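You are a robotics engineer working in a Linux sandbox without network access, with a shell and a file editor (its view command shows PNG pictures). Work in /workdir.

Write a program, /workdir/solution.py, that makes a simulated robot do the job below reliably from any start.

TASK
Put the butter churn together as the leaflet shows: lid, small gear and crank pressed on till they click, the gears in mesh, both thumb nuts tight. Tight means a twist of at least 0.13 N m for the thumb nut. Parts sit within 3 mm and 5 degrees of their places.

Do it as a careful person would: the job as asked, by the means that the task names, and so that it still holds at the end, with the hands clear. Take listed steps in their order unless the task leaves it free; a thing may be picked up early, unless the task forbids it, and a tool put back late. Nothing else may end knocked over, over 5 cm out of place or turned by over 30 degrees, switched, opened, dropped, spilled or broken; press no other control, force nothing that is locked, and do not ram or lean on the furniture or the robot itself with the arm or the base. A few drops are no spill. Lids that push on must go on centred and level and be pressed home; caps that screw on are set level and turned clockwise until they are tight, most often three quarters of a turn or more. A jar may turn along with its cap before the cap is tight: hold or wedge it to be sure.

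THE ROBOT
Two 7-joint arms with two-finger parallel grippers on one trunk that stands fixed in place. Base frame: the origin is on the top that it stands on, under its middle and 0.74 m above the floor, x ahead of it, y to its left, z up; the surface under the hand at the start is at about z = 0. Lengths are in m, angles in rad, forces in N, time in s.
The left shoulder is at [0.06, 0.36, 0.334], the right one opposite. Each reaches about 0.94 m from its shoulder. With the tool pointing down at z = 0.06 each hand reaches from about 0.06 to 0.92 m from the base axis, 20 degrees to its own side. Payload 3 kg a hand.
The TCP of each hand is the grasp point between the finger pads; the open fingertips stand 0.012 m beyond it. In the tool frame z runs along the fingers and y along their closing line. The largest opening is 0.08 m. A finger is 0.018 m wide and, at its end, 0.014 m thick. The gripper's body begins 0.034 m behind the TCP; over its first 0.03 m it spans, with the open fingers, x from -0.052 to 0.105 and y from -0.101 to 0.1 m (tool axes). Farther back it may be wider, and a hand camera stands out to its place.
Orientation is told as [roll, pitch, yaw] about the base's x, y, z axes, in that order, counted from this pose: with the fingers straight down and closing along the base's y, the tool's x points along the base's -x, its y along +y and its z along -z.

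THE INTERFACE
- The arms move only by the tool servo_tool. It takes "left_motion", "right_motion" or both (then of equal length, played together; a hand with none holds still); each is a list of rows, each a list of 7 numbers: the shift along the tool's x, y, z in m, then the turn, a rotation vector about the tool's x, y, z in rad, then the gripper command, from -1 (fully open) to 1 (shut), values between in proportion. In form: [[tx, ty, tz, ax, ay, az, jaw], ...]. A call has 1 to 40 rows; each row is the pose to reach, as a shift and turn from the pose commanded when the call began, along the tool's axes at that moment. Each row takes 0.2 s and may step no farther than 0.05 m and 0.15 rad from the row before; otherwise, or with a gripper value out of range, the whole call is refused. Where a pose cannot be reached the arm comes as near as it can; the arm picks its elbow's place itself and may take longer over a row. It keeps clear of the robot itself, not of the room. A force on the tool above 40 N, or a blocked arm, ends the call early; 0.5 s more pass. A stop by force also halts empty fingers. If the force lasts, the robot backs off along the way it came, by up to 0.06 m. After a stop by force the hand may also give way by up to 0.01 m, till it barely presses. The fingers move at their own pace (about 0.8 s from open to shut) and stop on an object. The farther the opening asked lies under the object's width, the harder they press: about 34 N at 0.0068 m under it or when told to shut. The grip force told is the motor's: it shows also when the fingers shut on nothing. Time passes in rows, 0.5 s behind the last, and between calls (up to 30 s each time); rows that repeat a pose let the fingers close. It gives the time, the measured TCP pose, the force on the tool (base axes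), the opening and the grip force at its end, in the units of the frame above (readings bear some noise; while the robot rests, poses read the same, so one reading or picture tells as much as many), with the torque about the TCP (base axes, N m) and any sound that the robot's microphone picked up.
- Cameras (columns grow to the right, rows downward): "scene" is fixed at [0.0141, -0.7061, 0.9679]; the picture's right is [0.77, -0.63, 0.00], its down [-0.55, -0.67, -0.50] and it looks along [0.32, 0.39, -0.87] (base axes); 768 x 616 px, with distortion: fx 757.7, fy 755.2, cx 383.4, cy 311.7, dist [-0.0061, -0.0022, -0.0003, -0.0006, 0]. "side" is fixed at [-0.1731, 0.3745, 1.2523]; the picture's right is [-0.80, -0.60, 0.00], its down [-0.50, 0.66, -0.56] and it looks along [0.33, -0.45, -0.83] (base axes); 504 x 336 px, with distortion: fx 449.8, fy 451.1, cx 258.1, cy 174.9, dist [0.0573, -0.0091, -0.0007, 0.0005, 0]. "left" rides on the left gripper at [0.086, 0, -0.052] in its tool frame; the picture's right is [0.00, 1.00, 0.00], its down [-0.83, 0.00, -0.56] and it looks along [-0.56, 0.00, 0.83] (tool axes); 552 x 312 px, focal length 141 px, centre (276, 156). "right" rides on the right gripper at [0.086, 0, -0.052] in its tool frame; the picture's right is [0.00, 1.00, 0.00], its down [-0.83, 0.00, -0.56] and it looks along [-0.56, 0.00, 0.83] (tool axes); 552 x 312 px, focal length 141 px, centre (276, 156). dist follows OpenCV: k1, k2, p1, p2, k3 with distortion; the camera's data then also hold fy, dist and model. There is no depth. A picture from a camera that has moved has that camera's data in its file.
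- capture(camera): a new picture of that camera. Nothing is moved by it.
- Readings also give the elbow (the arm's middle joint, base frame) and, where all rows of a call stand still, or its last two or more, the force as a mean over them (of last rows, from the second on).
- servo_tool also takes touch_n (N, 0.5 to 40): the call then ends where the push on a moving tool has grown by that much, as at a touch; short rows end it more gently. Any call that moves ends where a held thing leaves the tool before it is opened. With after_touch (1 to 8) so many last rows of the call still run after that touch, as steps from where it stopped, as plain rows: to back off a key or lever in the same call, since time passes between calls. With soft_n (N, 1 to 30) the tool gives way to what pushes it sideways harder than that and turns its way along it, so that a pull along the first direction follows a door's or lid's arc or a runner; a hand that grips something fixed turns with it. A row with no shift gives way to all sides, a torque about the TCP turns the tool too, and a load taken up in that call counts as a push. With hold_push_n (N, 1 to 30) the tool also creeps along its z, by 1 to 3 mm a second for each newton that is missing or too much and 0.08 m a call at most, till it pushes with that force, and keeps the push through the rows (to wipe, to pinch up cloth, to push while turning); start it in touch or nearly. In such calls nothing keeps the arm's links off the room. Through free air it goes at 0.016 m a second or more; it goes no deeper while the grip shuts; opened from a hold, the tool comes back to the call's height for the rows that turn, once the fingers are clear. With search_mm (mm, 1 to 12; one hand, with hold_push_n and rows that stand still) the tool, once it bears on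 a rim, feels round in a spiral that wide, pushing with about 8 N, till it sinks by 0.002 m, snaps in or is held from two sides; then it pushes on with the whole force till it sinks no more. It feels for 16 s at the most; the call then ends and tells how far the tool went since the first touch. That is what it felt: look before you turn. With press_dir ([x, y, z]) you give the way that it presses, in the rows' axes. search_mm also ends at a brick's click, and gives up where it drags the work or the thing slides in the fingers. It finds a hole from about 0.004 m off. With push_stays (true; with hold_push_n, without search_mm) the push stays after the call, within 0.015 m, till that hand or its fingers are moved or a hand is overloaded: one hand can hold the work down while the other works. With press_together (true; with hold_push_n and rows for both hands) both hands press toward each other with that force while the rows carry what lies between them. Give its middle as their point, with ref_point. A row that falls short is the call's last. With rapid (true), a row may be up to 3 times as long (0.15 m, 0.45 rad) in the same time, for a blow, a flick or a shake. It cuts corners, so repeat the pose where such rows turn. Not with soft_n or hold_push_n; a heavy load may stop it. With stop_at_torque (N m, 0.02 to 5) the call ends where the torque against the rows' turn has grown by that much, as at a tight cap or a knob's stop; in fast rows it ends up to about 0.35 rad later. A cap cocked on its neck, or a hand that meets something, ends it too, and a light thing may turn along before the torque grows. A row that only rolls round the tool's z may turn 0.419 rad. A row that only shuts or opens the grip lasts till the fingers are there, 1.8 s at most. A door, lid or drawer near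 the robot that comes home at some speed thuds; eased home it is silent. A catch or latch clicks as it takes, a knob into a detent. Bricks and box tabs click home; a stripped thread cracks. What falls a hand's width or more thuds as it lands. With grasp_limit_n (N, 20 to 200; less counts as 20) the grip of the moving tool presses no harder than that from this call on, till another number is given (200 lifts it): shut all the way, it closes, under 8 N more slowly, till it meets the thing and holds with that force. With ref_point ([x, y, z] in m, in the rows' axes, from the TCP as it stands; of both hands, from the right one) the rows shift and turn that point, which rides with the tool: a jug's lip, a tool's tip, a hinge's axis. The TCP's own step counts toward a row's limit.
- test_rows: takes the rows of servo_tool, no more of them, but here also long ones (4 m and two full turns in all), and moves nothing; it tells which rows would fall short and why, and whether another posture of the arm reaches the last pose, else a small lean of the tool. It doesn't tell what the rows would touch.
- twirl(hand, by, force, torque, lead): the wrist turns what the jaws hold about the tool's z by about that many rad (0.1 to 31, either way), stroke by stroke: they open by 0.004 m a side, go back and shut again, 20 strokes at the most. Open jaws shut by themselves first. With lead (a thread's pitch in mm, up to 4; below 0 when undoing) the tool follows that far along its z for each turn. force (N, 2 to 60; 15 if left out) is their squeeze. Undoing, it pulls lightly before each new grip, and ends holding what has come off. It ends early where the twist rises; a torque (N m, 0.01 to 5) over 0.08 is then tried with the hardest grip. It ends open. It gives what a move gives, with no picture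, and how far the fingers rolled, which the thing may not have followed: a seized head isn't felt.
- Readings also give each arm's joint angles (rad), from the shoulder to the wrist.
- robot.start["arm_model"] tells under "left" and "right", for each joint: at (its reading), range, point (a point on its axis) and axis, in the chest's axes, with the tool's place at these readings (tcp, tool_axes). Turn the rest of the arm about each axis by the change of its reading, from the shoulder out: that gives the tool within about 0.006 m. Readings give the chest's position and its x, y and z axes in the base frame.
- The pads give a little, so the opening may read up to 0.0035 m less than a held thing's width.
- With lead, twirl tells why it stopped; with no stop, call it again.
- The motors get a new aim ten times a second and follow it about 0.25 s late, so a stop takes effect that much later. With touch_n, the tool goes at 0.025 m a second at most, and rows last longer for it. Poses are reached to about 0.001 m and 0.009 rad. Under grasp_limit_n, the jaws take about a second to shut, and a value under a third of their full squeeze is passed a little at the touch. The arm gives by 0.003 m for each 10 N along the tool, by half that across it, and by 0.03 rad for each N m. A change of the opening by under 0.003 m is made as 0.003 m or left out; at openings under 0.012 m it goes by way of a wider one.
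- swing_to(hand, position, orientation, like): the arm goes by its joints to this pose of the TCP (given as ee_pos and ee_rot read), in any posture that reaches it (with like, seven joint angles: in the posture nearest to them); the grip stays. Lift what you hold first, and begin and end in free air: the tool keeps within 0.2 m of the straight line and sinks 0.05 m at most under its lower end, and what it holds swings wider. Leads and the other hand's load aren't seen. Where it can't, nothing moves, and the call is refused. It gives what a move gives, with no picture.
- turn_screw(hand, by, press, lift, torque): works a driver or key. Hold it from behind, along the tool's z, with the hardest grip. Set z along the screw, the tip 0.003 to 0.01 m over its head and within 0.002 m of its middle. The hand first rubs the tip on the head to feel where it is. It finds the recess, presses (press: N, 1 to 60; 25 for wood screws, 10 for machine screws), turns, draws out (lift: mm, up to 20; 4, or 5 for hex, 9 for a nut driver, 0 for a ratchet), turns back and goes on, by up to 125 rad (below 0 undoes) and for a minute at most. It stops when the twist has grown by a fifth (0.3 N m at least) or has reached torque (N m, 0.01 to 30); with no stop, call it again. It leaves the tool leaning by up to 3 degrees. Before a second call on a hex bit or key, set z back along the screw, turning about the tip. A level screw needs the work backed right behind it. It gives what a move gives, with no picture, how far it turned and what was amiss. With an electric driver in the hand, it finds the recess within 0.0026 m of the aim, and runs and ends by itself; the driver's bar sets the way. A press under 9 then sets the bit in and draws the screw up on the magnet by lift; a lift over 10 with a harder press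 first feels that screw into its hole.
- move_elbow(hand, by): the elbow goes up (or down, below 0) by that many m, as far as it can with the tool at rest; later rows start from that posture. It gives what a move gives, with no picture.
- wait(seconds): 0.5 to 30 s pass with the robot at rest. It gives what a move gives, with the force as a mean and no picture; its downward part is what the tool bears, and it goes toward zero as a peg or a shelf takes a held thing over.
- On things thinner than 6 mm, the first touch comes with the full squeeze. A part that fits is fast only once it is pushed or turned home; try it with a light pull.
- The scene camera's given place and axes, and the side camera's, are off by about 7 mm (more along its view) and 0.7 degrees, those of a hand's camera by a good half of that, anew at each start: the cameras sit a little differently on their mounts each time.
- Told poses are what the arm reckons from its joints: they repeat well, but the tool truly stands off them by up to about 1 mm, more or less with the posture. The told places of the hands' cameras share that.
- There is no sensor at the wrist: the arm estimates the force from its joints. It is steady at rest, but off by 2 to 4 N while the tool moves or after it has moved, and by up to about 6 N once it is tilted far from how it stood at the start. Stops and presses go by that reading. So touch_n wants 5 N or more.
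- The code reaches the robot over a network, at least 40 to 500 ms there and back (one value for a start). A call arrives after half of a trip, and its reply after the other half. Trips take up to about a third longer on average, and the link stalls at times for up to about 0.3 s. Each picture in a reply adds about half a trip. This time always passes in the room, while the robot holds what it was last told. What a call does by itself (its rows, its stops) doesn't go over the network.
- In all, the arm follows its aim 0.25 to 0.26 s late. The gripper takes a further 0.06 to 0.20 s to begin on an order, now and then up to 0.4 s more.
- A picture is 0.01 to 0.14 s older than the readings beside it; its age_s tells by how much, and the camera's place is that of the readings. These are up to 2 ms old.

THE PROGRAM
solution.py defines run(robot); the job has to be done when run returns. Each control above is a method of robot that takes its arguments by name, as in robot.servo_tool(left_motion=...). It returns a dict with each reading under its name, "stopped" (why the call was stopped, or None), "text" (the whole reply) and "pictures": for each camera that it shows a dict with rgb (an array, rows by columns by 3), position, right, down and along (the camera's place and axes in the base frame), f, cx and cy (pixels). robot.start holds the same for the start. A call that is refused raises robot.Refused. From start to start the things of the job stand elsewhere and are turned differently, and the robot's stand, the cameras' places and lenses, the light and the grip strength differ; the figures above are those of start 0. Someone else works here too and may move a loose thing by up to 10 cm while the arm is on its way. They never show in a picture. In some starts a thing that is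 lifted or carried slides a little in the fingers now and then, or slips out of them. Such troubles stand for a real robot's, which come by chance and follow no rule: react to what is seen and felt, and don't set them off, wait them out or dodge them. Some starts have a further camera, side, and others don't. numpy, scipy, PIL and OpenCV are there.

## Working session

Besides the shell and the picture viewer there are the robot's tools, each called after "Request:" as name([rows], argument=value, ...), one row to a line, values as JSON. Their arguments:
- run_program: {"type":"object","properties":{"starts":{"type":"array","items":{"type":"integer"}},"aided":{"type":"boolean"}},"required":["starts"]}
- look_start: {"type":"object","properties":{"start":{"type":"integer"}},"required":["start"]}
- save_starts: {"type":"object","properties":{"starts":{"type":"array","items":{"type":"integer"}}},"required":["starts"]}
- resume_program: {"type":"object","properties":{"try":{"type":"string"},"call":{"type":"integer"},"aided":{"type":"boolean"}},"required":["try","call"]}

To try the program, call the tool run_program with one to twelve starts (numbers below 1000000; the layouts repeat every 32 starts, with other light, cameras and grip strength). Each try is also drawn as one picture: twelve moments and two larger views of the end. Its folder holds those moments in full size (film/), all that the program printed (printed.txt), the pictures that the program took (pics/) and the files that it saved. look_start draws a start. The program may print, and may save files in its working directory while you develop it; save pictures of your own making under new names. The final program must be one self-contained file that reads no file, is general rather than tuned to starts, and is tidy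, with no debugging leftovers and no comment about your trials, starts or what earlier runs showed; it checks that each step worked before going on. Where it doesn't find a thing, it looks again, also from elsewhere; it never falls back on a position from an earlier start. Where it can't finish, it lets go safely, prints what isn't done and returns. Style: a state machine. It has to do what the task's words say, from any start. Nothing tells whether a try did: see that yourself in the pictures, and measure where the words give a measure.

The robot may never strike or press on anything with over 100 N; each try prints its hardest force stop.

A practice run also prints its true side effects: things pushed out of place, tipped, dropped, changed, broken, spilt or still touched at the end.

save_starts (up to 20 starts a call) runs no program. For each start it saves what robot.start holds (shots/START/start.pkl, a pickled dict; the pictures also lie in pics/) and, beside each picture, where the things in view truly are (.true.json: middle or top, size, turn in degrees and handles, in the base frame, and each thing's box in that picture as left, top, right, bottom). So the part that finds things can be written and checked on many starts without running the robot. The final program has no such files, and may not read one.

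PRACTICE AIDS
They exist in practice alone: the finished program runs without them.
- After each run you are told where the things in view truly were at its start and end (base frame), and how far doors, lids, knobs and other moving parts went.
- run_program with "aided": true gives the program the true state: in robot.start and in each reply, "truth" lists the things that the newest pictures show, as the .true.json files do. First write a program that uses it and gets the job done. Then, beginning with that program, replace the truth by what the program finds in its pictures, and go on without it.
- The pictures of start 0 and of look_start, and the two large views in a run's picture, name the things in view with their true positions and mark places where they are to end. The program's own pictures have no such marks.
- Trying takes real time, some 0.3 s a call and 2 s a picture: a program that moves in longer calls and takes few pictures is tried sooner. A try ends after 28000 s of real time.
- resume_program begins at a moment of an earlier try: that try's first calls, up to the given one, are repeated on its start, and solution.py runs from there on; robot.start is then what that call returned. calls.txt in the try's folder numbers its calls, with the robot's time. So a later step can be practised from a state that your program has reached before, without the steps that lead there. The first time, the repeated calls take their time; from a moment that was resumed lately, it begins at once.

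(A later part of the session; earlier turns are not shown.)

```bash
cd /workdir; cat src/c_kin.py src/d_arm.py src/e_room.py
```

```text
# ---------------------------------------------------------------- the robot's body

def hand_spheres(opening):
    """Spheres that fill the gripper, in the tool's frame; the fingers come first."""
    half = opening / MM / 2
    fingers = [beads((-3, side * (half + y), z), (3, side * (half + y), z), radius, 2)
               for side in (-1, 1) for y, z, radius in ((7, 5, 7), (8, -5, 7), (14, -16, 9), (16, -27, 9))]
    body = [beads((x, -91, -44), (x, 91, -44), 10, 14) for x in (-9, 9)]
    body += [beads((0, -80, -62), (0, 80, -62), 23, 8), beads((0, -77, -82), (0, 77, -82), 27, 7),
             beads((-38, 0, -57), (-38, 0, -80), 19, 2), beads((92, 0, -65), (92, 0, -65), 21, 1),
             beads((40, 0, -98), (68, 0, -80), 12, 2), beads((0, -58, -125), (0, 58, -125), 29, 2),
             beads((0, 0, -135), (0, 0, -250), 47, 4)]
    return np.vstack(fingers + body) * MM


FINGER_SPHERES = 16
PAD_MIDDLE = 4.8 * MM
MAST = Shape(Round(52, 0, 35), Block((-35, 35), (-35, 35), (0, 82)), Balls(MM * np.vstack([
    beads((4, 0, 90), (-150, 0, 620), 19, 30), beads((-130, 0, 670), (-110, 0, 820), 80, 3)])))
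PEDESTAL = Shape(Round(82, 0, 90), Round(62, 90, 400), Block((-155, 0), (-97, 97), (0, 60)), Round(70, 0, 120, x=-45))


class Chain:
    """Forward and inverse kinematics of one arm, for many postures at once. The two arms are mirror images."""

    SHOULDER_SPHERES = 5
    NEAR_SPHERES = 15

    def __init__(self, model, chest):
        self.rest = np.array(model["at"])
        self.axes = unit(np.array(model["axis"]))
        self.points = np.array(model["point"]) + chest
        self.low, self.high = np.array(model["range"]).T
        self.tcp = shift(*(np.array(model["tcp"]) + chest))
        self.tcp[:3, :3] = Rotation.from_matrix(np.array(model["tool_axes"]).T).as_matrix()
        self.foot = shift(*self.points[0, :2])
        self.sense = np.sign(self.axes[0, 2])
        shoulder, upper, elbow, wrist, flange = self.points[[1, 2, 3, 4, 6]]
        forearm = self.axes[4] * ((wrist - elbow) @ self.axes[4])
        knuckle = (flange + wrist - self.axes[6] * ((flange - wrist) @ self.axes[6])) / 2
        inwards = self.axes[[1, 3, 5]] * self.sense
        hip = shoulder - 0.035 * inwards[0] - (0, 0, 0.08)
        bulge = 0.75 * shoulder + 0.25 * upper + 0.035 * inwards[0]
        rows = [(0, beads(hip, hip, 0.06, 1)), (1, beads(bulge, bulge, 0.06, 1)),
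                (1, beads(shoulder - 0.07 * inwards[0], shoulder + 0.07 * inwards[0], 0.062, 3)),
                (1, beads(0.7 * shoulder + 0.3 * upper, 0.2 * shoulder + 0.8 * upper, 0.062, 4)),
                (2, beads(elbow - 0.06 * inwards[1], elbow + 0.06 * inwards[1], 0.06, 3)),
                (3, beads(wrist - 0.8 * forearm, wrist - 0.55 * forearm, 0.062, 3)),
                (4, beads(wrist - 0.45 * forearm + 0.05 * inwards[2], wrist - 0.14 * forearm + 0.085 * inwards[2], 0.047, 3)),
                (4, beads(wrist + 0.09 * inwards[2], wrist + 0.005 * inwards[2], 0.056, 3)),
                (5, beads(knuckle, knuckle, 0.05, 1))]
        self.link_of = np.concatenate([[link] * len(spheres) for link, spheres in rows])
        self.link_spheres = np.vstack([spheres for _, spheres in rows])

    def links(self, postures):
        """How each link has moved from its place in the model: postures x 7 x 4 x 4."""
        angles = np.atleast_2d(postures) - self.rest
        steps = np.tile(np.eye(4), angles.shape + (1, 1))
        turns = Rotation.from_rotvec((angles[..., None] * self.axes).reshape(-1, 3)).as_matrix()
        steps[..., :3, :3] = turns.reshape(-1, 7, 3, 3)
        steps[..., :3, 3] = self.points - np.einsum("nkij,kj->nki", steps[..., :3, :3], self.points)
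        for k in range(1, 7):
            steps[:, k] = steps[:, k - 1] @ steps[:, k]
        return steps

    def tool(self, postures):
        return self.links(postures)[:, 6] @ self.tcp

    def spheres(self, postures, carried):
        """Centres and radii of the links' spheres, then of those carried in the tool's frame."""
        rest = np.vstack([self.link_spheres[:, :3], apply(self.tcp, carried[:, :3])])
        moves = self.links(postures)[:, np.r_[self.link_of, [6] * len(carried)]]
        centres = np.einsum("nkij,kj->nki", moves[..., :3, :3], rest) + moves[..., :3, 3]
        return centres, np.r_[self.link_spheres[:, 3], carried[:, 3]]

    def guess(self, targets, swivel):
        """Elbow-up postures that point the arm at the targets."""
        flange = targets[:, :3, 3] - 0.2 * targets[:, :3, 2] - self.foot[:3, 3]
        bearing = np.arctan2(flange[:, 1], flange[:, 0])
        far = np.clip((np.hypot(flange[:, 0], flange[:, 1]) - 0.3) / 0.45, 0, 1)
        roll = wrap(np.arctan2(-targets[:, 0, 1], targets[:, 1, 1]) - bearing)
        zero = np.zeros(len(targets))
        return np.stack([self.sense * bearing - swivel, far - 0.2, zero + swivel, 2.8 - 1.7 * far, zero,
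                         0.6 + 0.4 * far, -self.sense * roll], axis=1)

    def solve(self, targets, postures):
        """Postures near the given ones, with the same third joint, that reach the targets; and which do."""
        postures = np.array(np.broadcast_to(postures, (len(targets), 7)))
        free = [0, 1, 3, 4, 5, 6]
        for _ in range(14):
            links = self.links(postures)
            tool = links[:, 6] @ self.tcp
            error = np.c_[targets[:, :3, 3] - tool[:, :3, 3],
                          0.25 * rotvec(targets[:, :3, :3] @ tool[:, :3, :3].transpose(0, 2, 1))]
            if np.abs(error).max() < 1e-4:
                break
            axes = np.einsum("nkij,kj->nki", links[..., :3, :3], self.axes)
            points = np.einsum("nkij,kj->nki", links[..., :3, :3], self.points) + links[..., :3, 3]
            jacobian = np.concatenate([np.cross(axes, tool[:, None, :3, 3] - points), 0.25 * axes], 2)[:, free]
            step = np.linalg.solve(jacobian @ jacobian.transpose(0, 2, 1) + 3e-4 * np.eye(6),
                                   jacobian @ error[..., None])[..., 0]
            postures[:, free] += step / np.maximum(1, np.abs(step).max(1, keepdims=True) / 0.6)
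            postures[:, :6] = np.clip(postures[:, :6], self.low[:6], self.high[:6])
        middle = (self.low[6] + self.high[6]) / 2
        postures[:, 6] = middle + wrap(postures[:, 6] - middle)
        return postures, length(error) < 1e-3

    def all_round(self, distances, heights, rolls):
        """Easy postures all round the shoulder, with the fingers down."""
        x, y = self.foot[:2, 3]
        poses = np.array([pointing(x + r * np.cos(a), y + r * np.sin(a), z, a + roll)
                          for a, r, z, roll in grid(ROUND, distances, heights, rolls)])
        postures, good = self.solve(poses, self.guess(poses, 0.0))
        return postures[good & (self.slack(postures) > 0.2)]

    def slack(self, postures):
        """How far the joint nearest to its end is from it."""
        return np.minimum(postures - self.low, self.high - postures).min(-1)


# ---------------------------------------------------------------- moving one arm

class Arm:
    """One arm's readings and its plain motions. An opening of zero tells the fingers to shut."""

    GIVE = 0.3 * MM

    def __init__(self, robot, name):
        self.robot, self.name = robot, name
        self.chain = Chain(robot.start["arm_model"][name], np.array(robot.start["chest position"]))
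        self.opening = 0.08
        self.load = self.hold = self.grip = None
        self.mount = np.eye(4)
        self.sounds, self.trail = "", []
        self.note(robot.start)
        self.parked = self.posture

    def note(self, reply):
        self.pose = shift(*reply[f"{self.name}_ee_pos"])
        self.pose[:3, :3] = Rotation.from_euler("xyz", reply[f"{self.name}_ee_rot"]).as_matrix() @ DOWN[:3, :3]
        self.posture = np.array(reply[f"{self.name}_joint angles"])
        self.gap = reply[f"{self.name}_finger_gap"]
        self.push = reply[f"{self.name}_wrist_force"][2]
        self.twist = reply[f"{self.name}_moment"][2]
        self.sounds += " ".join(line for line in reply["text"].splitlines() if "heard" in line)

    def carried(self):
        """Spheres that fill the hand and its load, in the tool's frame."""
        if self.load is None:
            return hand_spheres(self.gap)
        spheres = self.load.kind.spheres()
        return np.vstack([hand_spheres(self.gap), np.c_[apply(self.hold, spheres[:, :3]), spheres[:, 3]]])

    def body(self, posture, opening):
        centres, radii = self.chain.spheres(posture, hand_spheres(opening))
        return Thing(Shape(Balls(np.c_[centres[0], radii])), np.eye(4), 0.024)

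    def holds(self):
        return self.load is not None and abs(self.gap - self.grip.width * MM) < 3 * MM

    def check(self, reply, may_stop=False):
        """Takes the readings, and tells whether the call ended early."""
        self.note(reply)
        if self.load is not None and not self.holds():
            raise Trouble(f"the {self.load.kind.name} is no longer held as it was taken")
        if reply["stopped"] and not may_stop:
            raise Trouble(reply["stopped"])
        return bool(reply["stopped"])

    def play(self, rows, **options):
        """Rows of a shift, a turn and, if it is to change, the opening."""
        motion = []
        for row in rows:
            self.opening = row[6] if len(row) > 6 else self.opening
            motion.append([float(value) for value in (*row[:6], np.clip(1 - self.opening / 0.04, -1, 1))])
        return self.check(self.robot.servo_tool(**{f"{self.name}_motion": motion}, **options), bool(options))

    def rows_to(self, target, pace=0.045):
        step = inverse(self.pose) @ target
        row = np.r_[step[:3, 3], rotvec(step)]
        count = min(int(max(length(row[:3]) / pace, length(row[3:]) / 0.14)) + 1, 39)
        return [row * (k + 1) / count for k in range(count)]

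    def miss(self, target):
        step = inverse(self.pose) @ target
        return max(length(step[:3, 3]), 0.06 * length(rotvec(step)))

    def move(self, target):
        self.play(self.rows_to(target))
        if self.miss(target) > 0.015:
            raise Trouble(f"the {self.name} arm fell short")

    def settle(self, target):
        """Moves till the hand stands still at the very pose."""
        for _ in range(3):
            rows = self.rows_to(target, 0.03)
            self.play(rows + rows[-1:])
            if self.miss(target) < 0.9 * MM:
                return
        if self.miss(target) > 2 * MM:
            raise Trouble(f"the {self.name} arm fell short")

    def probe(self, target, force, pace):
        """Moves gently, and tells whether it touched something on the way."""
        return self.play(self.rows_to(target, pace), touch_n=force)

    def roll(self, angle):
        self.play([(0, 0, 0, 0, 0, each) for each in np.linspace(0, angle, int(abs(angle) / 0.41) + 2)[1:]])

    def relax(self):
        """Takes back the push that a pressing call leaves."""
        if self.push > 4:
            self.play([np.r_[-self.GIVE * self.push * -self.pose[2, :3], 0, 0, 0]])

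    def open(self, opening):
        self.load = None
        self.play([(0, 0, 0, 0, 0, 0, opening)])

    def shut(self):
        self.play([(0, 0, 0, 0, 0, 0, 0.0)])

    def swing(self, posture):
        """Goes by the joints, in stretches short enough to keep to the straight way between postures."""
        count = int(np.abs(posture - self.posture)[:6].max() / 1.2) + 1
        for goal in np.linspace(self.posture, posture, count + 1)[1:]:
            pose = self.chain.tool(goal)[0]
            angles = Rotation.from_matrix((pose @ DOWN)[:3, :3]).as_euler("xyz")
            try:
                self.check(self.robot.swing_to(hand=self.name, position=pose[:3, 3].tolist(),
                                               orientation=angles.tolist(), like=goal.tolist()))
            except self.robot.Refused:
                self.follow(self.chain.tool(np.linspace(self.posture, goal, 4)[1:]))

    def follow(self, poses):
        for pose in poses:
            self.move(pose)
# ---------------------------------------------------------------- the room, and ways through it

@dataclass
class Lane:
    """A clear way straight down to a pose of the tool, from the posture at its top."""
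    arm: Arm
    pose: np.ndarray
    top: np.ndarray
    posture: np.ndarray
    cost: float
    index: int
    sweep: float = 0.0


class Room:
    """What stands where. Till that is known, the arms keep above a floor as high as the tallest thing."""

    LEVERS = np.array([0.7, 0.7, 0.4, 0.5, 0.25, 0.3, 0.13])
    TRAVEL_MARGIN = 0.012
    FLOOR_MARGIN = 0.008

    def __init__(self, arms):
        self.arms = arms
        self.fixtures = [Thing(MAST, np.eye(4))] + [Thing(PEDESTAL, arm.chain.foot, 0.027) for arm in arms]
        self.table = self.churn = None
        self.things = []
        self.floor = LEAFLET_HEIGHT
        self.leeway = 0.0
        self.barred = []

    def other(self, arm):
        return self.arms[1 - self.arms.index(arm)]

    def walls(self):
        """Planes behind the table and beside it, each as its normal and its distance."""
        depth, width = self.table.kind.bounds.high[:2]
        ahead, left, middle = self.table.pose[:3, [0, 1, 3]].T
        return [(normal, normal @ middle + gap) for normal, gap in ((ahead, depth + 0.02), (left, width + 0.15), (-left, width + 0.15))]

    def headroom(self, centres, radii):
        """How much room each of a hand's spheres leaves above the table."""
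        return centres[:, 2] - radii - self.FLOOR_MARGIN * (np.arange(len(radii)) >= FINGER_SPHERES) + self.leeway * (radii > 0.015)

    def clearance(self, arm, postures, opening=None, alone=False):
        """How much room each posture leaves beyond all margins.

        With an opening, that is for the empty hand and the other arm parked; without, for both arms as they are now.
        An arm that is alone need not mind the other.
        """
        other = self.other(arm)
        body = other.body(other.parked, 0.08) if opening else other.body(other.posture, other.gap)
        centres, radii = arm.chain.spheres(postures, hand_spheres(opening) if opening else arm.carried())
        links = len(arm.chain.link_spheres)
        room = centres[..., 2] - self.floor - self.FLOOR_MARGIN
        room[:, links:links + FINGER_SPHERES] += self.FLOOR_MARGIN
        room[:, :Chain.NEAR_SPHERES] = np.inf
        for normal, offset in self.walls():
            room = np.minimum(room, offset - centres @ normal)
        for thing in self.things + self.fixtures + [body] * (not alone):
            part = np.s_[:, Chain.NEAR_SPHERES if thing.pose is arm.chain.foot else 0:]
            distances = thing.kind.distance(thing.pose, centres[part], radii[part[1]] + thing.margin + 0.03)
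            room[part] = np.minimum(room[part], distances - thing.margin)
        room[:, :Chain.SHOULDER_SPHERES] += self.TRAVEL_MARGIN
        return (room - radii + self.leeway * (radii > 0.015)).min(1)

    def lanes(self, arm, poses, opening, need, height, swivel=0.0):
        """The lanes to those poses that are clear for the needed rise; they go up to the height if they can."""
        poses = np.array(poses)
        postures = arm.chain.guess(poses, swivel)
        tops, room, slack = poses.copy(), np.full(len(poses), 0.015), np.full(len(poses), 0.5)
        usable, rising = np.ones(len(poses), bool), np.arange(len(poses))
        most = max(need, height - poses[0, 2, 3])
        for rise in np.unique(np.r_[np.arange(0, need, 0.022), np.arange(need, most - 0.02, 0.04), need, most]):
            if not len(rising):
                break
            targets = shift(z=rise) @ poses[rising]
            found, good = arm.chain.solve(targets, postures[rising])
            good &= arm.chain.slack(found) > 0.07
            left = np.full(len(rising), -1.0)
            if good.any():
                left[good] = self.clearance(arm, found[good], opening)
            good &= left > 0
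            usable[rising[~good]] &= rise > need
            rising = rising[good]
            postures[rising], tops[rising] = found[good], targets[good]
            room[rising] = np.minimum(room[rising], left[good] + (0.004 if rise == 0 else 0))
            slack[rising] = np.minimum(slack[rising], arm.chain.slack(found[good]))
        costs = (0.15 * np.abs(postures - arm.posture).max(1) - 100 * room - 2 * slack + abs(swivel)
                 + 8 * np.maximum(height - tops[:, 2, 3], 0))
        usable &= self.setbacks(arm, postures) < 2
        return [Lane(arm, poses[k], tops[k], postures[k], costs[k], k) for k in np.flatnonzero(usable)]

    def setbacks(self, arm, postures):
        """How often things have gone wrong in such postures; it counts double if the hand was rolled alike, too."""
        alike = [np.abs(postures - lane.posture) < 0.2 for lane in self.barred if lane.arm is arm]
        return sum(joints[:, :6].all(1) * (1 + joints[:, 6]) for joints in alike)

    def clear_between(self, arm, start, goal):
        """Whether a swing keeps its distance; near an end, as much distance as that end has will do."""
        span = np.abs(goal - start) @ self.LEVERS
        shares = np.linspace(0, 1, int(span / 0.035) + 3)
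        room = self.clearance(arm, start + shares[:, None] * (goal - start))
        wanted = np.minimum(room[0] + 0.05 * span * shares, room[-1] + 0.05 * span * (1 - shares)) - 0.003
        return np.all(room > np.minimum(wanted, self.TRAVEL_MARGIN))

    def waypoints(self, arm, start, goal):
        """Free postures that a swing may go by, high up all round the shoulder or near its ends; least detour first."""
        postures = arm.chain.all_round((0.33, 0.48, 0.62), (0.34, 0.48), [0.0])
        found = [np.c_[postures[:, :6], np.full(len(postures), roll)] for roll in (start[6], goal[6])]
        scatter = np.random.default_rng(0).normal(size=(300, 7)) * np.linspace(0.1, 0.6, 300)[:, None]
        found = np.vstack(found + [start + scatter, goal + scatter])
        found = found[(arm.chain.slack(found) > 0.05) & (arm.chain.tool(found)[:, 2, 2] < -0.5)]
        found = found[self.clearance(arm, found) > self.TRAVEL_MARGIN]
        detours = [(np.abs(found - end) @ self.LEVERS) ** 2 for end in (start, goal)]
        return found[np.argsort(sum(detours))]

    def route(self, arm, goal):
        """The postures of a clear way to the goal. Trees of ways grow from both ends, first along the way the arm came."""
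        if self.clear_between(arm, arm.posture, goal):
            return [goal]
        trees = [[arm.posture]], [[goal]]
        waypoints = self.waypoints(arm, arm.posture, goal)
        for node in [*arm.trail[:-9:-1], *waypoints[:400], *waypoints[::-3]]:
            ways = []
            for tree in trees:
                nearest = sorted(tree[1:], key=lambda way: np.abs(way[-1] - node) @ self.LEVERS)[:1]
                ways += [way + [node] for way in tree[:1] + nearest if self.clear_between(arm, way[-1], node)][:1]
                tree += ways[-1:] if ways and ways[-1][0] is tree[0][0] else []
            if len(ways) == 2:
                return self.shorten(arm, ways[0] + ways[1][-2::-1])
        raise Blocked(f"no clear way for the {arm.name} arm")

    def shorten(self, arm, way):
        """What is needed of a way, without its first posture."""
        far = next(k for k in range(len(way) - 1, 0, -1) if k == 1 or self.clear_between(arm, way[0], way[k]))
        return [way[far]] + (self.shorten(arm, way[far:]) if far < len(way) - 1 else [])

    def park(self, arm, busy):
        """Chooses a high posture for the arm that keeps away from the middle, and from the other arm at a busy place."""
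        column = np.vstack([beads((0, 0, -0.07), (0, 0, -0.07), 0.1, 1), hand_spheres(0.08)[-4:]])
        other = self.other(arm).chain
        poses = np.array([pointing(*busy[:2], z, 0.0) for z in (0.1, 0.2, 0.3)])
        working, good = other.solve(poses, other.guess(poses, 0.0))
        postures = arm.chain.all_round((0.3, 0.42, 0.54), (0.45, 0.62), ROUND[[0, 6]])
        postures = postures[self.table.kind.distance(self.table.pose, arm.chain.tool(postures)[:, :3, 3] * (1, 1, 0)) < 0.4]
        centres, radii = arm.chain.spheres(postures, column)
        crowding = sum(np.exp(-length(centres - (x, 0.0, 0.5)) / 0.15).sum(1) for x in (0.0, 0.35)) + 0.1 * np.abs(postures[:, 0])
        for posture in working[good]:
            others, sizes = other.spheres(posture, column)
            gaps = length(centres[:, :, None] - others) - radii[:, None] - sizes
            crowding += np.exp(-gaps / 0.03).sum((1, 2))
        x, y = (self.table.pose - arm.chain.foot)[:2, 3]
        for posture in postures[crowding.argsort()]:
            way = np.linspace(np.r_[arm.chain.sense * np.arctan2(y, x), posture[1:]], posture, 30)
            if (self.clearance(arm, posture, 0.08)[0] > self.TRAVEL_MARGIN
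                    and self.clearance(arm, way, 0.08, alone=True).min() > self.TRAVEL_MARGIN):
                arm.parked = posture
                return

    def swing(self, arm, goal):
        if np.abs(goal - arm.posture).max() > 0.3 or arm.miss(arm.chain.tool(goal)[0]) > 0.01:
            for posture in self.route(arm, goal):
                arm.trail.append(arm.posture)
                arm.swing(posture)

    def travel(self, arm, goal):
        """Parks the other arm and takes this one to a posture."""
        other = self.other(arm)
        try:
            self.swing(other, other.parked)
        except Blocked:
            self.swing(arm, arm.parked)
            self.swing(other, other.parked)
        self.swing(arm, goal)
```

```bash
cd /workdir; cat src/f_plan.py src/g_see.py
```

```text
# ---------------------------------------------------------------- choosing grasps

SPARE = 12.5 * MM
HOVER = 0.055
LOOK_RISE = 0.016
TRAVEL_HEIGHT = 0.25
LEANS = np.arange(-45, 61, 7.5) * DEG


@dataclass
class Pick:
    """A way to take a thing; if it is direct, the thing goes straight to its place, else it is set down again."""
    thing: Thing
    grip: Grip
    lane: Lane
    direct: bool = False

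    @property
    def hold(self):
        return inverse(self.lane.pose) @ self.thing.pose


def grasp_pose(thing, grip, yaw, lean):
    """The tool's pose for a grip; a leaning hand stands higher, so that its fingertips go no lower."""
    x, y, z = apply(thing.pose, np.array(grip.point) * MM)
    z = max(z, 9 * MM) + (7.2 * np.cos(lean) + 9.6 * abs(np.sin(lean)) - 7.2) * MM
    return pointing(x, y, z, yaw, lean) @ shift(z=-PAD_MIDDLE)


def grasp_yaws(thing, grip):
    line = grip.line(thing.pose)
    if line is None:
        return ROUND
    return np.arctan2(line[1], line[0]) + np.array([-90, 90]) * DEG if abs(line[2]) < 0.2 else []


def follow(pose, grip, before, after):
    """A planned grasp, carried along with a small move of its thing."""
    point, old, new = np.array(grip.point) * MM, grip.line(before), grip.line(after)
    swing = 0.0 if old is None or new is None else np.arctan2(np.cross(old, new)[2], old[:2] @ new[:2])
    return shift(*apply(after, point)) @ turn(z=swing) @ shift(*-apply(before, point)) @ pose


def upright_lean(hold):
    """How the hand leans while the thing that it holds stands upright."""
    return np.arctan2(hold[0, 2], -hold[2, 2])


class Planner:
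    """Finds an arm and a grasp that put a part in its place, or else set it down where that can be done."""

    def __init__(self, room):
        self.room = room

    def choose(self, step, things):
        """The best pick for a step. Where room is scarce, the idle arm makes way, and then the margins shrink."""
        for self.room.leeway in (0.0, 3 * MM, 6 * MM):
            for busy in [self.room.churn, *things]:
                for arm in self.room.arms[::-1]:
                    self.room.park(arm, busy.pose[:3, 3])
                pick = self.direct(step, things, self.room.arms) or self.indirect(step, things)
                if pick:
                    return pick
        self.room.barred = []
        raise Trouble(f"no arm can take the {step.kind.name}")

    def picks(self, arm, thing, leans, swivel=0.0):
        """The grasps that the arm can take, best first."""
        found = []
        margin, thing.margin = thing.margin, 0.5 * MM
        for grip in thing.kind.grips:
            choices = [(yaw, lean) for yaw in grasp_yaws(thing, grip) for lean in leans]
            if choices and (thing.upright or grip.fallen):
                poses = [grasp_pose(thing, grip, *choice) for choice in choices]
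                height = TRAVEL_HEIGHT + grip.point[2] * MM / 2
                for lane in self.room.lanes(arm, poses, grip.width * MM + SPARE, HOVER, height, swivel):
                    lane.cost += 2 * abs(choices[lane.index][1])
                    found.append(Pick(thing, grip, lane))
        thing.margin = margin
        return sorted(found, key=lambda pick: pick.lane.cost)

    def direct(self, step, things, arms):
        """The best pick after which a part can go straight to its place."""
        options = []
        for thing, arm in product([thing for thing in things if thing.upright], arms):
            picks = [pick for pick in self.picks(arm, thing, [0.0]) if pick.grip.fits]
            for pick in picks[:1] if picks and picks[0].grip.across is None else picks:
                lane = self.fitting(arm, step, pick.grip, pick.hold)
                if lane:
                    options.append((pick.lane.cost + lane.cost, replace(pick, direct=True)))
        return min(options, key=lambda option: option[0])[1] if options else None

    def indirect(self, step, things):
        """The best pick after which a part can be set down better than it is now."""
        for swivel in (0.0, 0.6, -0.6):
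            options = [option for thing, arm in product(things, self.room.arms) for option in self.prospects(arm, thing, swivel)]
            for _, _, pick in sorted(options, key=first)[:6]:
                self.room.things.remove(pick.thing)
                staging = self.staging(pick.lane.arm, step, pick.grip, pick.hold)
                self.room.things.append(pick.thing)
                if staging:
                    return pick
        return None

    def prospects(self, arm, thing, swivel=0.0):
        """The best pick for each lean of the hand, with a cost and the least tilt at which it can leave the part."""
        picks = {}
        for pick in self.picks(arm, thing, LEANS, swivel):
            picks.setdefault((pick.grip.width, round(upright_lean(pick.hold) / DEG)), pick)
        return [(pick.lane.cost + 12 * cost, tilt(rest), pick) for pick in picks.values()
                for cost, _, rest in self.ways_down(thing.kind, pick.grip, pick.hold)[:1]]

    def seats(self, step):
        """The poses in which the step's part may go on, each with a cost. The lid keeps its posts from the robot."""
        seat = self.room.churn.pose @ step.pose()
        if step.kind is BRIDGE:
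            return [(seat, 0.0)]
        if step.kind is not LID:
            return [(seat @ turn(z=angle), 0.0) for angle in ROUND]
        away = min((seat[:2, 3] - thing.pose[:2, 3] for thing in self.room.fixtures), key=length)
        pin = np.arctan2(away[1], away[0]) - np.pi / 2
        weight = 4.0 if length(away) < 0.3 else 0.5
        return [(shift(*seat[:3, 3]) @ turn(z=pin + angle), weight * (abs(np.sin(angle)) + (np.cos(angle) < 0) / 4))
                for angle in ROUND]

    def fitting(self, arm, step, grip, hold):
        """The best lane for putting the held part on. A nut needs room for the hand to roll clockwise."""
        seats, costs = zip(*self.seats(step))
        poses = np.array(seats) @ inverse(hold)
        need = (step.entry - step.seat[2]) * MM + LOOK_RISE
        for swivel in (0.0, 0.5, -0.5, 1.0, -1.0):
            lanes = self.room.lanes(arm, poses, grip.width * MM + SPARE, need, TRAVEL_HEIGHT + grip.point[2] * MM, swivel)
            rolls = {lane.index: lane.posture[6] for lane in lanes}
            for lane in lanes:
                lane.cost += costs[lane.index]
                if step.kind is NUT:
                    ahead = [rolls.get((lane.index - k) % len(ROUND), np.inf) for k in range(len(ROUND))]
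                    lane.sweep = ROUND[np.argmin([abs(b - a) < 1 for a, b in zip(ahead, ahead[1:] + [np.inf])])]
                    lane.cost += 12 / lane.sweep if lane.sweep > 0.7 else np.inf
            best = min(lanes, key=lambda lane: lane.cost, default=None)
            if best and best.cost < np.inf:
                return best
        return None

    def hemmed_in(self):
        """The parts beside the churn that no hand can get at."""
        room = self.room
        near = [thing for thing in room.things if thing.kind.grips and length((thing.centre - room.churn.centre)[:2]) < 0.16]
        return [thing for thing in near if not any(self.picks(arm, thing, LEANS[::2]) for arm in room.arms)]

    def slides(self, arm, thing):
        """Small shifts of the churn, which the arm holds by its lid, away from a thing; those for which there is room."""
        room, churn = self.room, self.room.churn
        ways = sorted(OUTWARDS, key=lambda way: way @ (thing.centre - churn.centre))[:9]
        slides = np.array([shift(*far * way) for far, way in product((0.018, 0.026, 0.034), ways)])
        wall = apply(churn.pose, np.vstack([0.064 * OUTWARDS + (0, 0, z) for z in (0.005, 0.03, 0.06, 0.13)]))
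        postures, good = arm.chain.solve(slides @ arm.pose, arm.posture)
        room.things.remove(churn)
        good &= room.clearance(arm, postures, arm.grip.width * MM + SPARE) > 0
        for other in room.things + room.fixtures:
            good &= [other.kind.distance(other.pose, apply(slide, wall)).min() > 0 for slide in slides]
        room.things.append(churn)
        return slides[good]

    def way_out(self, arm):
        """The least slide of the churn that frees the parts beside it; None if none is needed or none will do."""
        churn, found = self.room.churn, None
        kind, pose = churn.kind, churn.pose
        churn.kind, self.room.leeway = churn_after(len(STEPS) - 1), 0.0
        for thing in self.hemmed_in()[:1]:
            for slide in self.slides(arm, thing):
                churn.pose = slide @ pose
                if not self.hemmed_in():
                    found = slide
                    break
        churn.kind, churn.pose = kind, pose
        return found

    def can_fit(self, arm, step):
        thing = Thing(step.kind, np.eye(4))
        return any(self.fitting(arm, step, grip, inverse(grasp_pose(thing, grip, yaw, 0.0)))
                   for grip in step.kind.grips if grip.fits for yaw in grasp_yaws(thing, grip)[:2])

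    def spots(self, arms, needed):
        """Places on the table with that much room round them and within easy reach of the arms, best first."""
        table = self.room.table
        size = table.kind.bounds.high - 0.1
        spots = apply(table.pose, grid(np.arange(-size[0], size[0], 0.02), np.arange(-size[1], size[1], 0.02), [0.0]))
        free = np.full(len(spots), 0.11)
        for thing in self.room.things + self.room.fixtures:
            tall = apply(thing.pose, thing.kind.bounds.high)[2] > 0.05
            free = np.minimum(free, thing.kind.distance(thing.pose, spots + (0, 0, 0.01), 0.2) + (0 if tall else 0.02))
        strain = np.max([np.abs(length(spots - arm.chain.foot[:3, 3]) - 0.52) for arm in arms], 0)
        costs = 0.3 * np.maximum(strain - 0.1, 0) + 2 * np.maximum(strain - 0.2, 0) - free
        costs[(free < needed) | (spots[:, 0] < 0.15)] = np.inf
        found = []
        while costs.min() < np.inf and len(found) < 8:
            found.append(spots[costs.argmin()])
            costs[length(spots - found[-1]) < 0.07] = np.inf
        return found

    def ways_down(self, kind, grip, hold):
        """The tool's poses for letting a held part go over the origin, each after a cost and before the part's pose at rest."""
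        hand, found = hand_spheres(grip.width * MM + SPARE), []
        leans = wrap(upright_lean(hold) + np.arange(0, 360, 7.5) * DEG)
        for lean in leans[(leans > -46 * DEG) & (leans < 76 * DEG)]:
            pose = pointing(0, 0, 0, 0, lean)
            pose = kind.lowering(pose @ hold) @ shift(*-apply(pose @ hold, kind.middle)[:2]) @ pose
            rest, sure = kind.settle(pose @ hold)
            if sure and self.room.headroom(apply(pose, hand[:, :3]), hand[:, 3]).min() > 0:
                fall, strain = abs(tilt(pose @ hold) - tilt(rest)), max(0.3 * (abs(lean) - 45 * DEG), 0.01 * abs(lean))
                found.append((tilt(rest) + fall + strain, pose, rest))
        return sorted(found, key=first)

    def serves(self, arm, step, thing):
        """Whether the arm could take a part from there to its place or, if it is not upright, turn it nearer to that."""
        self.room.things.append(thing)
        if thing.upright:
            good = self.direct(step, [thing], [arm]) is not None
        else:
            good = any(least < tilt(thing.pose) - 0.1 for _, least, _ in self.prospects(arm, thing))
        self.room.things.pop()
        return good

    def staging(self, arm, step, grip, hold):
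        """A lane for setting the held part down, as nearly upright as may be, where it can be taken for its step."""
        kind = step.kind
        needed = min(length((kind.bounds.high - kind.middle)[:2]) + 0.03, 0.09)
        takers = [each for each in (arm, self.room.other(arm)) if self.can_fit(each, step)]
        places = [(taker, spot) for taker in takers for spot in self.spots([arm, taker], needed)]
        for (_, pose, rest), (taker, spot) in product(self.ways_down(kind, grip, hold), places):
            moves = np.array([shift(*spot) @ turn(z=yaw) for yaw in ROUND])
            lanes = self.room.lanes(arm, moves @ pose, grip.width * MM + SPARE, HOVER, TRAVEL_HEIGHT)
            for lane in sorted(lanes, key=lambda lane: lane.cost)[:6 if kind.symmetry or tilt(rest) > 0.1 else 1]:
                if self.serves(taker, step, Thing(kind, moves[lane.index] @ rest)):
                    return lane
        return None


# ---------------------------------------------------------------- pictures

# Bounds on warmth, greenness and lightness.
COLOURS = {"table": [(-1, 0.16), (-0.05, 0.05), (-0.8, 1)], "glass": [(-0.2, 0.4), (0.027, 0.14), (-0.8, 1)],
           "pale": [(0.18, 0.7), (-0.08, 0.05), (-0.5, 2)], "steel": [(0.14, 0.7), (-0.1, 0.05), (-1.2, 2)],
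           "wood": [(0.55, 1.4), (-0.01, 0.14), (-1.2, 2)], "brass": [(0.7, 4), (0.03, 1), (-2, 2)],
           "red": [(0.5, 4), (-2, -0.2), (-2, 1)], "green": [(0, 0.8), (0.07, 1), (-1.6, 0.1)],
           "black": [(-1, 0.6), (-0.12, 0.08), (-5, -1)]}
COLOUR_BLUR = (0.1, 0.03, 0.2)


class View:
    """A picture and the pose of its camera: x to the right, y down, z along its view."""

    def __init__(self, picture, room, arm=None):
        self.rgb, self.arm = picture["rgb"], arm
        self.evidences = {}
        self.bodies = room.fixtures + [each.body(each.posture, each.gap) for each in room.arms]
        self.size = np.array(self.rgb.shape[1::-1])
        self.focal = np.array([picture["f"], picture.get("fy", picture["f"])])
        self.centre = np.array([picture["cx"], picture["cy"]])
        self.warp = picture.get("dist", [0.0])[0]
        self.told = shift(*picture["position"])
        self.told[:3, :3] = np.array([picture["right"], picture["down"], picture["along"]]).T
        if arm:
            self.tool, self.gap, self.seat = arm.pose, arm.gap, inverse(arm.pose) @ self.told
            self.load = [Thing(arm.load.kind, arm.pose @ arm.hold)] if arm.load else []
            self.bodies += self.load

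    @property
    def pose(self):
        """A hand's camera sits a little off its told place; the arm knows by how much."""
        return self.tool @ self.arm.mount @ self.seat if self.arm else self.told

    def project(self, points):
        """Pixels; those of points far outside the picture lie outside it too."""
        local = apply(inverse(self.pose), points)
        flat = local[..., :2] / np.maximum(local[..., 2:], 1e-4)
        if self.warp:
            flat *= 1 + self.warp * np.minimum(length(flat), 1)[..., None] ** 2
        return self.centre + self.focal * flat

    def shows(self, pixels, border=2):
        return np.all((pixels > border) & (pixels < self.size - border), -1)

    def sample(self, image, pixels):
        """Values of an image that covers the picture, at any scale; zero outside it."""
        places = np.clip(pixels * image.shape[1] / self.size[0] - 0.5, -9, 9000).astype(np.float32)
        return cv2.remap(image, places, None, cv2.INTER_LINEAR)

    def covered(self, things):
        """A small image that is one where the things show, or nearly."""
        pixels = grid(*(np.arange(1.5, side, 3) for side in self.size[::-1]))[:, ::-1]
        rays = unit(np.c_[(pixels - self.centre) / self.focal, np.ones(len(pixels))] @ self.pose[:3, :3].T)
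        hit = np.zeros(len(rays), bool)
        for thing in things:
            hit |= np.isfinite(thing.kind.hit(thing.pose, self.pose[:3, 3], rays))
        return cv2.dilate(hit.reshape(round(self.size[1] / 3), -1).astype(np.float32), np.ones((3, 3)))

    @cached_property
    def free(self):
        """A small image that is one where the robot does not show."""
        return 1 - self.covered(self.bodies)

    def colour(self, name):
        """An image of how well each pixel keeps within that colour's bounds."""
        within = [np.minimum(tone - low, high - tone) / blur for tone, (low, high), blur in zip(self.tones, COLOURS[name], COLOUR_BLUR)]
        return np.clip(0.5 + np.min(within, 0), 0, 1)

    def evidence(self, name):
        """An image that is one where that colour shows and minus one where the bare table does."""
        if name not in self.evidences:
            colour = self.colour(name)
            self.evidences[name] = colour - (1 - colour) * (1 if name == "table" else self.colour("table"))
        return self.evidences[name]

    @cached_property
    def slopes(self):
        """The products xx, xy and yy of the colours' gradients, at twice the picture's size."""
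        mixed = cv2.transform(self.rgb.astype(np.float32), np.array([[0.3, 0.45, 0.25], [0.8, 0, -0.8], [-0.6, 1.2, -0.6]]))
        large = cv2.GaussianBlur(cv2.resize(mixed, None, fx=2, fy=2, interpolation=cv2.INTER_CUBIC), (0, 0), 0.9)
        x, y = (cv2.Sobel(large, cv2.CV_32F, *order, scale=0.25) for order in ((1, 0), (0, 1)))
        return np.dstack([(x * x).sum(2), (x * y).sum(2), (y * y).sum(2)])

    @cached_property
    def tones(self):
        """Warmth, greenness and lightness, as logarithms and counted from the table's, which is the coldest colour."""
        red, green, blue = np.log(cv2.GaussianBlur(self.rgb.astype(np.float32), (0, 0), 0.6) + 8).transpose(2, 0, 1)
        tones = np.dstack([red - blue, green - (red + blue) / 2, (red + green + blue) / 3])
        free = cv2.resize(self.free, tuple(self.size)) > 0.9
        lit = tones[free & (tones[..., 2] > np.log(60)) & (self.rgb.max(2) < 250)]
        return cv2.split(tones - np.median(lit[lit[:, 0] < np.percentile(lit[:, 0], 8) + 0.12], 0))


# ---------------------------------------------------------------- fitting a model's edges to pictures

class Edges:
    """Points on a model's edges, each with its direction, in a view. The model may move about a pivot."""

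    def __init__(self, view, lines, pivot, weight=1.0):
        pixels = view.project(lines[:, :3])
        lines, pixels = lines[view.shows(pixels)], pixels[view.shows(pixels)]
        self.view, self.pivot = view, pivot
        self.points = apply(inverse(pivot), lines[:, :3])
        along = view.project(lines[:, :3] + MM * lines[:, 3:]) - pixels
        self.normals = unit(along)[:, ::-1] * (1, -1)
        self.weights = weight * np.minimum(length(along), 1)

    def pixels(self, moves):
        turns = Rotation.from_rotvec(moves[:, 3:]).as_matrix()
        return self.view.project(apply(self.pivot, self.points @ turns.transpose(0, 2, 1) + moves[:, None, :3]))

    def sharpness(self, moves):
        """For each move and point, by how much the picture changes more across the edge than along it."""
        xx, xy, yy = self.view.sample(self.view.slopes, self.pixels(moves)).transpose(2, 0, 1)
        x, y = self.normals.T
        across = np.maximum(xx * x * x + 2 * xy * x * y + yy * y * y, 0)
        return np.log1p(np.sqrt(across) / 5) - 0.6 * np.log1p(np.sqrt(np.maximum(xx + yy - across, 0)) / 5)


def align(sights, spans):
    """The move about the pivot, of at most the spans (shifts, then turns), that puts the edges where the pictures have them.

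    The search runs along axes scaled to shift the edges by a pixel: over a whole grid first, then ever finer.
    Also gives how sharp the pictures are along the edges then.
    """
    sights = [edges for edges in sights if len(edges.points)]
    if sum(edges.weights.sum() for edges in sights) < 8:
        return np.eye(4), 0.0
    weights = unit(np.concatenate([edges.weights for edges in sights]) ** 0.5) ** 2
    basis = np.diag(spans)[np.array(spans) > 0]
    rates = np.hstack([((edges.pixels(0.01 * basis) - edges.pixels(0 * basis)) * edges.normals).sum(2) for edges in sights])
    squares, axes = np.linalg.eigh(1e4 * rates * weights @ rates.T)
    reaches = np.sqrt(squares + 0.2)

    def sharpness(trials):
        return np.hstack([edges.sharpness(trials @ basis) for edges in sights])

    def best_of(trials):
        trials = trials[np.abs(trials).max(1) <= 1]
        scores = np.concatenate([sharpness(part) @ weights for part in np.array_split(trials, len(trials) // 500 + 1)])
        return trials[np.argmax(scores - 0.06 * (trials ** 2).sum(1))]

    step = max(0.7, 2 * (np.prod(reaches[reaches > 1]) / 6000) ** (1 / max((reaches > 1).sum(), 1)))
    best = best_of(grid(*[np.arange(-(1.3 * reach // step), 1.3 * reach // step + 1) for reach in reaches]) * step / reaches @ axes.T)
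    around = np.vstack([np.zeros(len(basis)), np.eye(len(basis)), -np.eye(len(basis))]) / reaches @ axes.T
    for step in np.repeat([0.6, 0.3, 0.15, 0.07, 0.03], 1 + len(basis)):
        best = best_of(best + step * around)
    move = best @ basis
    return shift(*move[:3]) @ turn(*move[3:]), sharpness(best[None])[0] @ weights


def outline(view, thing, others=()):
    """Points and directions along those edges of a thing that neither it, nor the hand, nor the others hide."""
    eye = view.pose[:3, 3]
    step = max(length(thing.pose[:3, 3] - eye) / 90, thing.kind.bounds.high.max() / 100)
    lines = np.vstack([row for solid in thing.kind.solids for row in solid.outline(apply(inverse(thing.pose), eye), step)])
    lines = np.c_[apply(thing.pose, lines[:, :3]), lines[:, 3:] @ thing.pose[:3, :3].T]
    rays = lines[:, :3] - eye
    hand = Thing(Shape(Balls(hand_spheres(view.gap) + (0, 0, 0, 1.5 * MM))), view.tool)
    depths = [other.kind.hit(other.pose, eye, unit(rays), opaque=True) for other in (thing, hand, *others)]
    return lines[np.min(depths, 0) > length(rays) - 2 * MM]


def finger_edges(view):
    """The edges of the pads, the fingers and the palm that the hand's own camera sees."""
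    corners = [[(10, 1, 8.3), (10, 8.7, 8.3), (10, 8.7, -4.5), (-10.9, 8.7, -4.5), (-10.9, 1, -4.5)],
               [(9.2, 14.2, 8.4), (9.2, 14.2, -5.9)], [(9.2, 15.3, -6.1), (10.4, 25.1, -22.3), (10.4, 25.1, -31.3)]]
    finger = np.vstack([_line(a, b, 0.8)[1:-1] for chain in corners for a, b in zip(chain, chain[1:])])
    finger = finger * (MM, MM, MM, 1, 1, 1) + (0, view.gap / 2, 0, 0, 0, 0)
    palm = _line(MM * np.array([19.5, -85, -35.2]), MM * np.array([19.5, 85, -35.2]), 6 * MM)
    lines = np.vstack([finger, finger * (1, -1, 1, 1, -1, 1), palm])
    return np.c_[apply(view.tool, lines[:, :3]), lines[:, 3:] @ view.tool[:3, :3].T]
```

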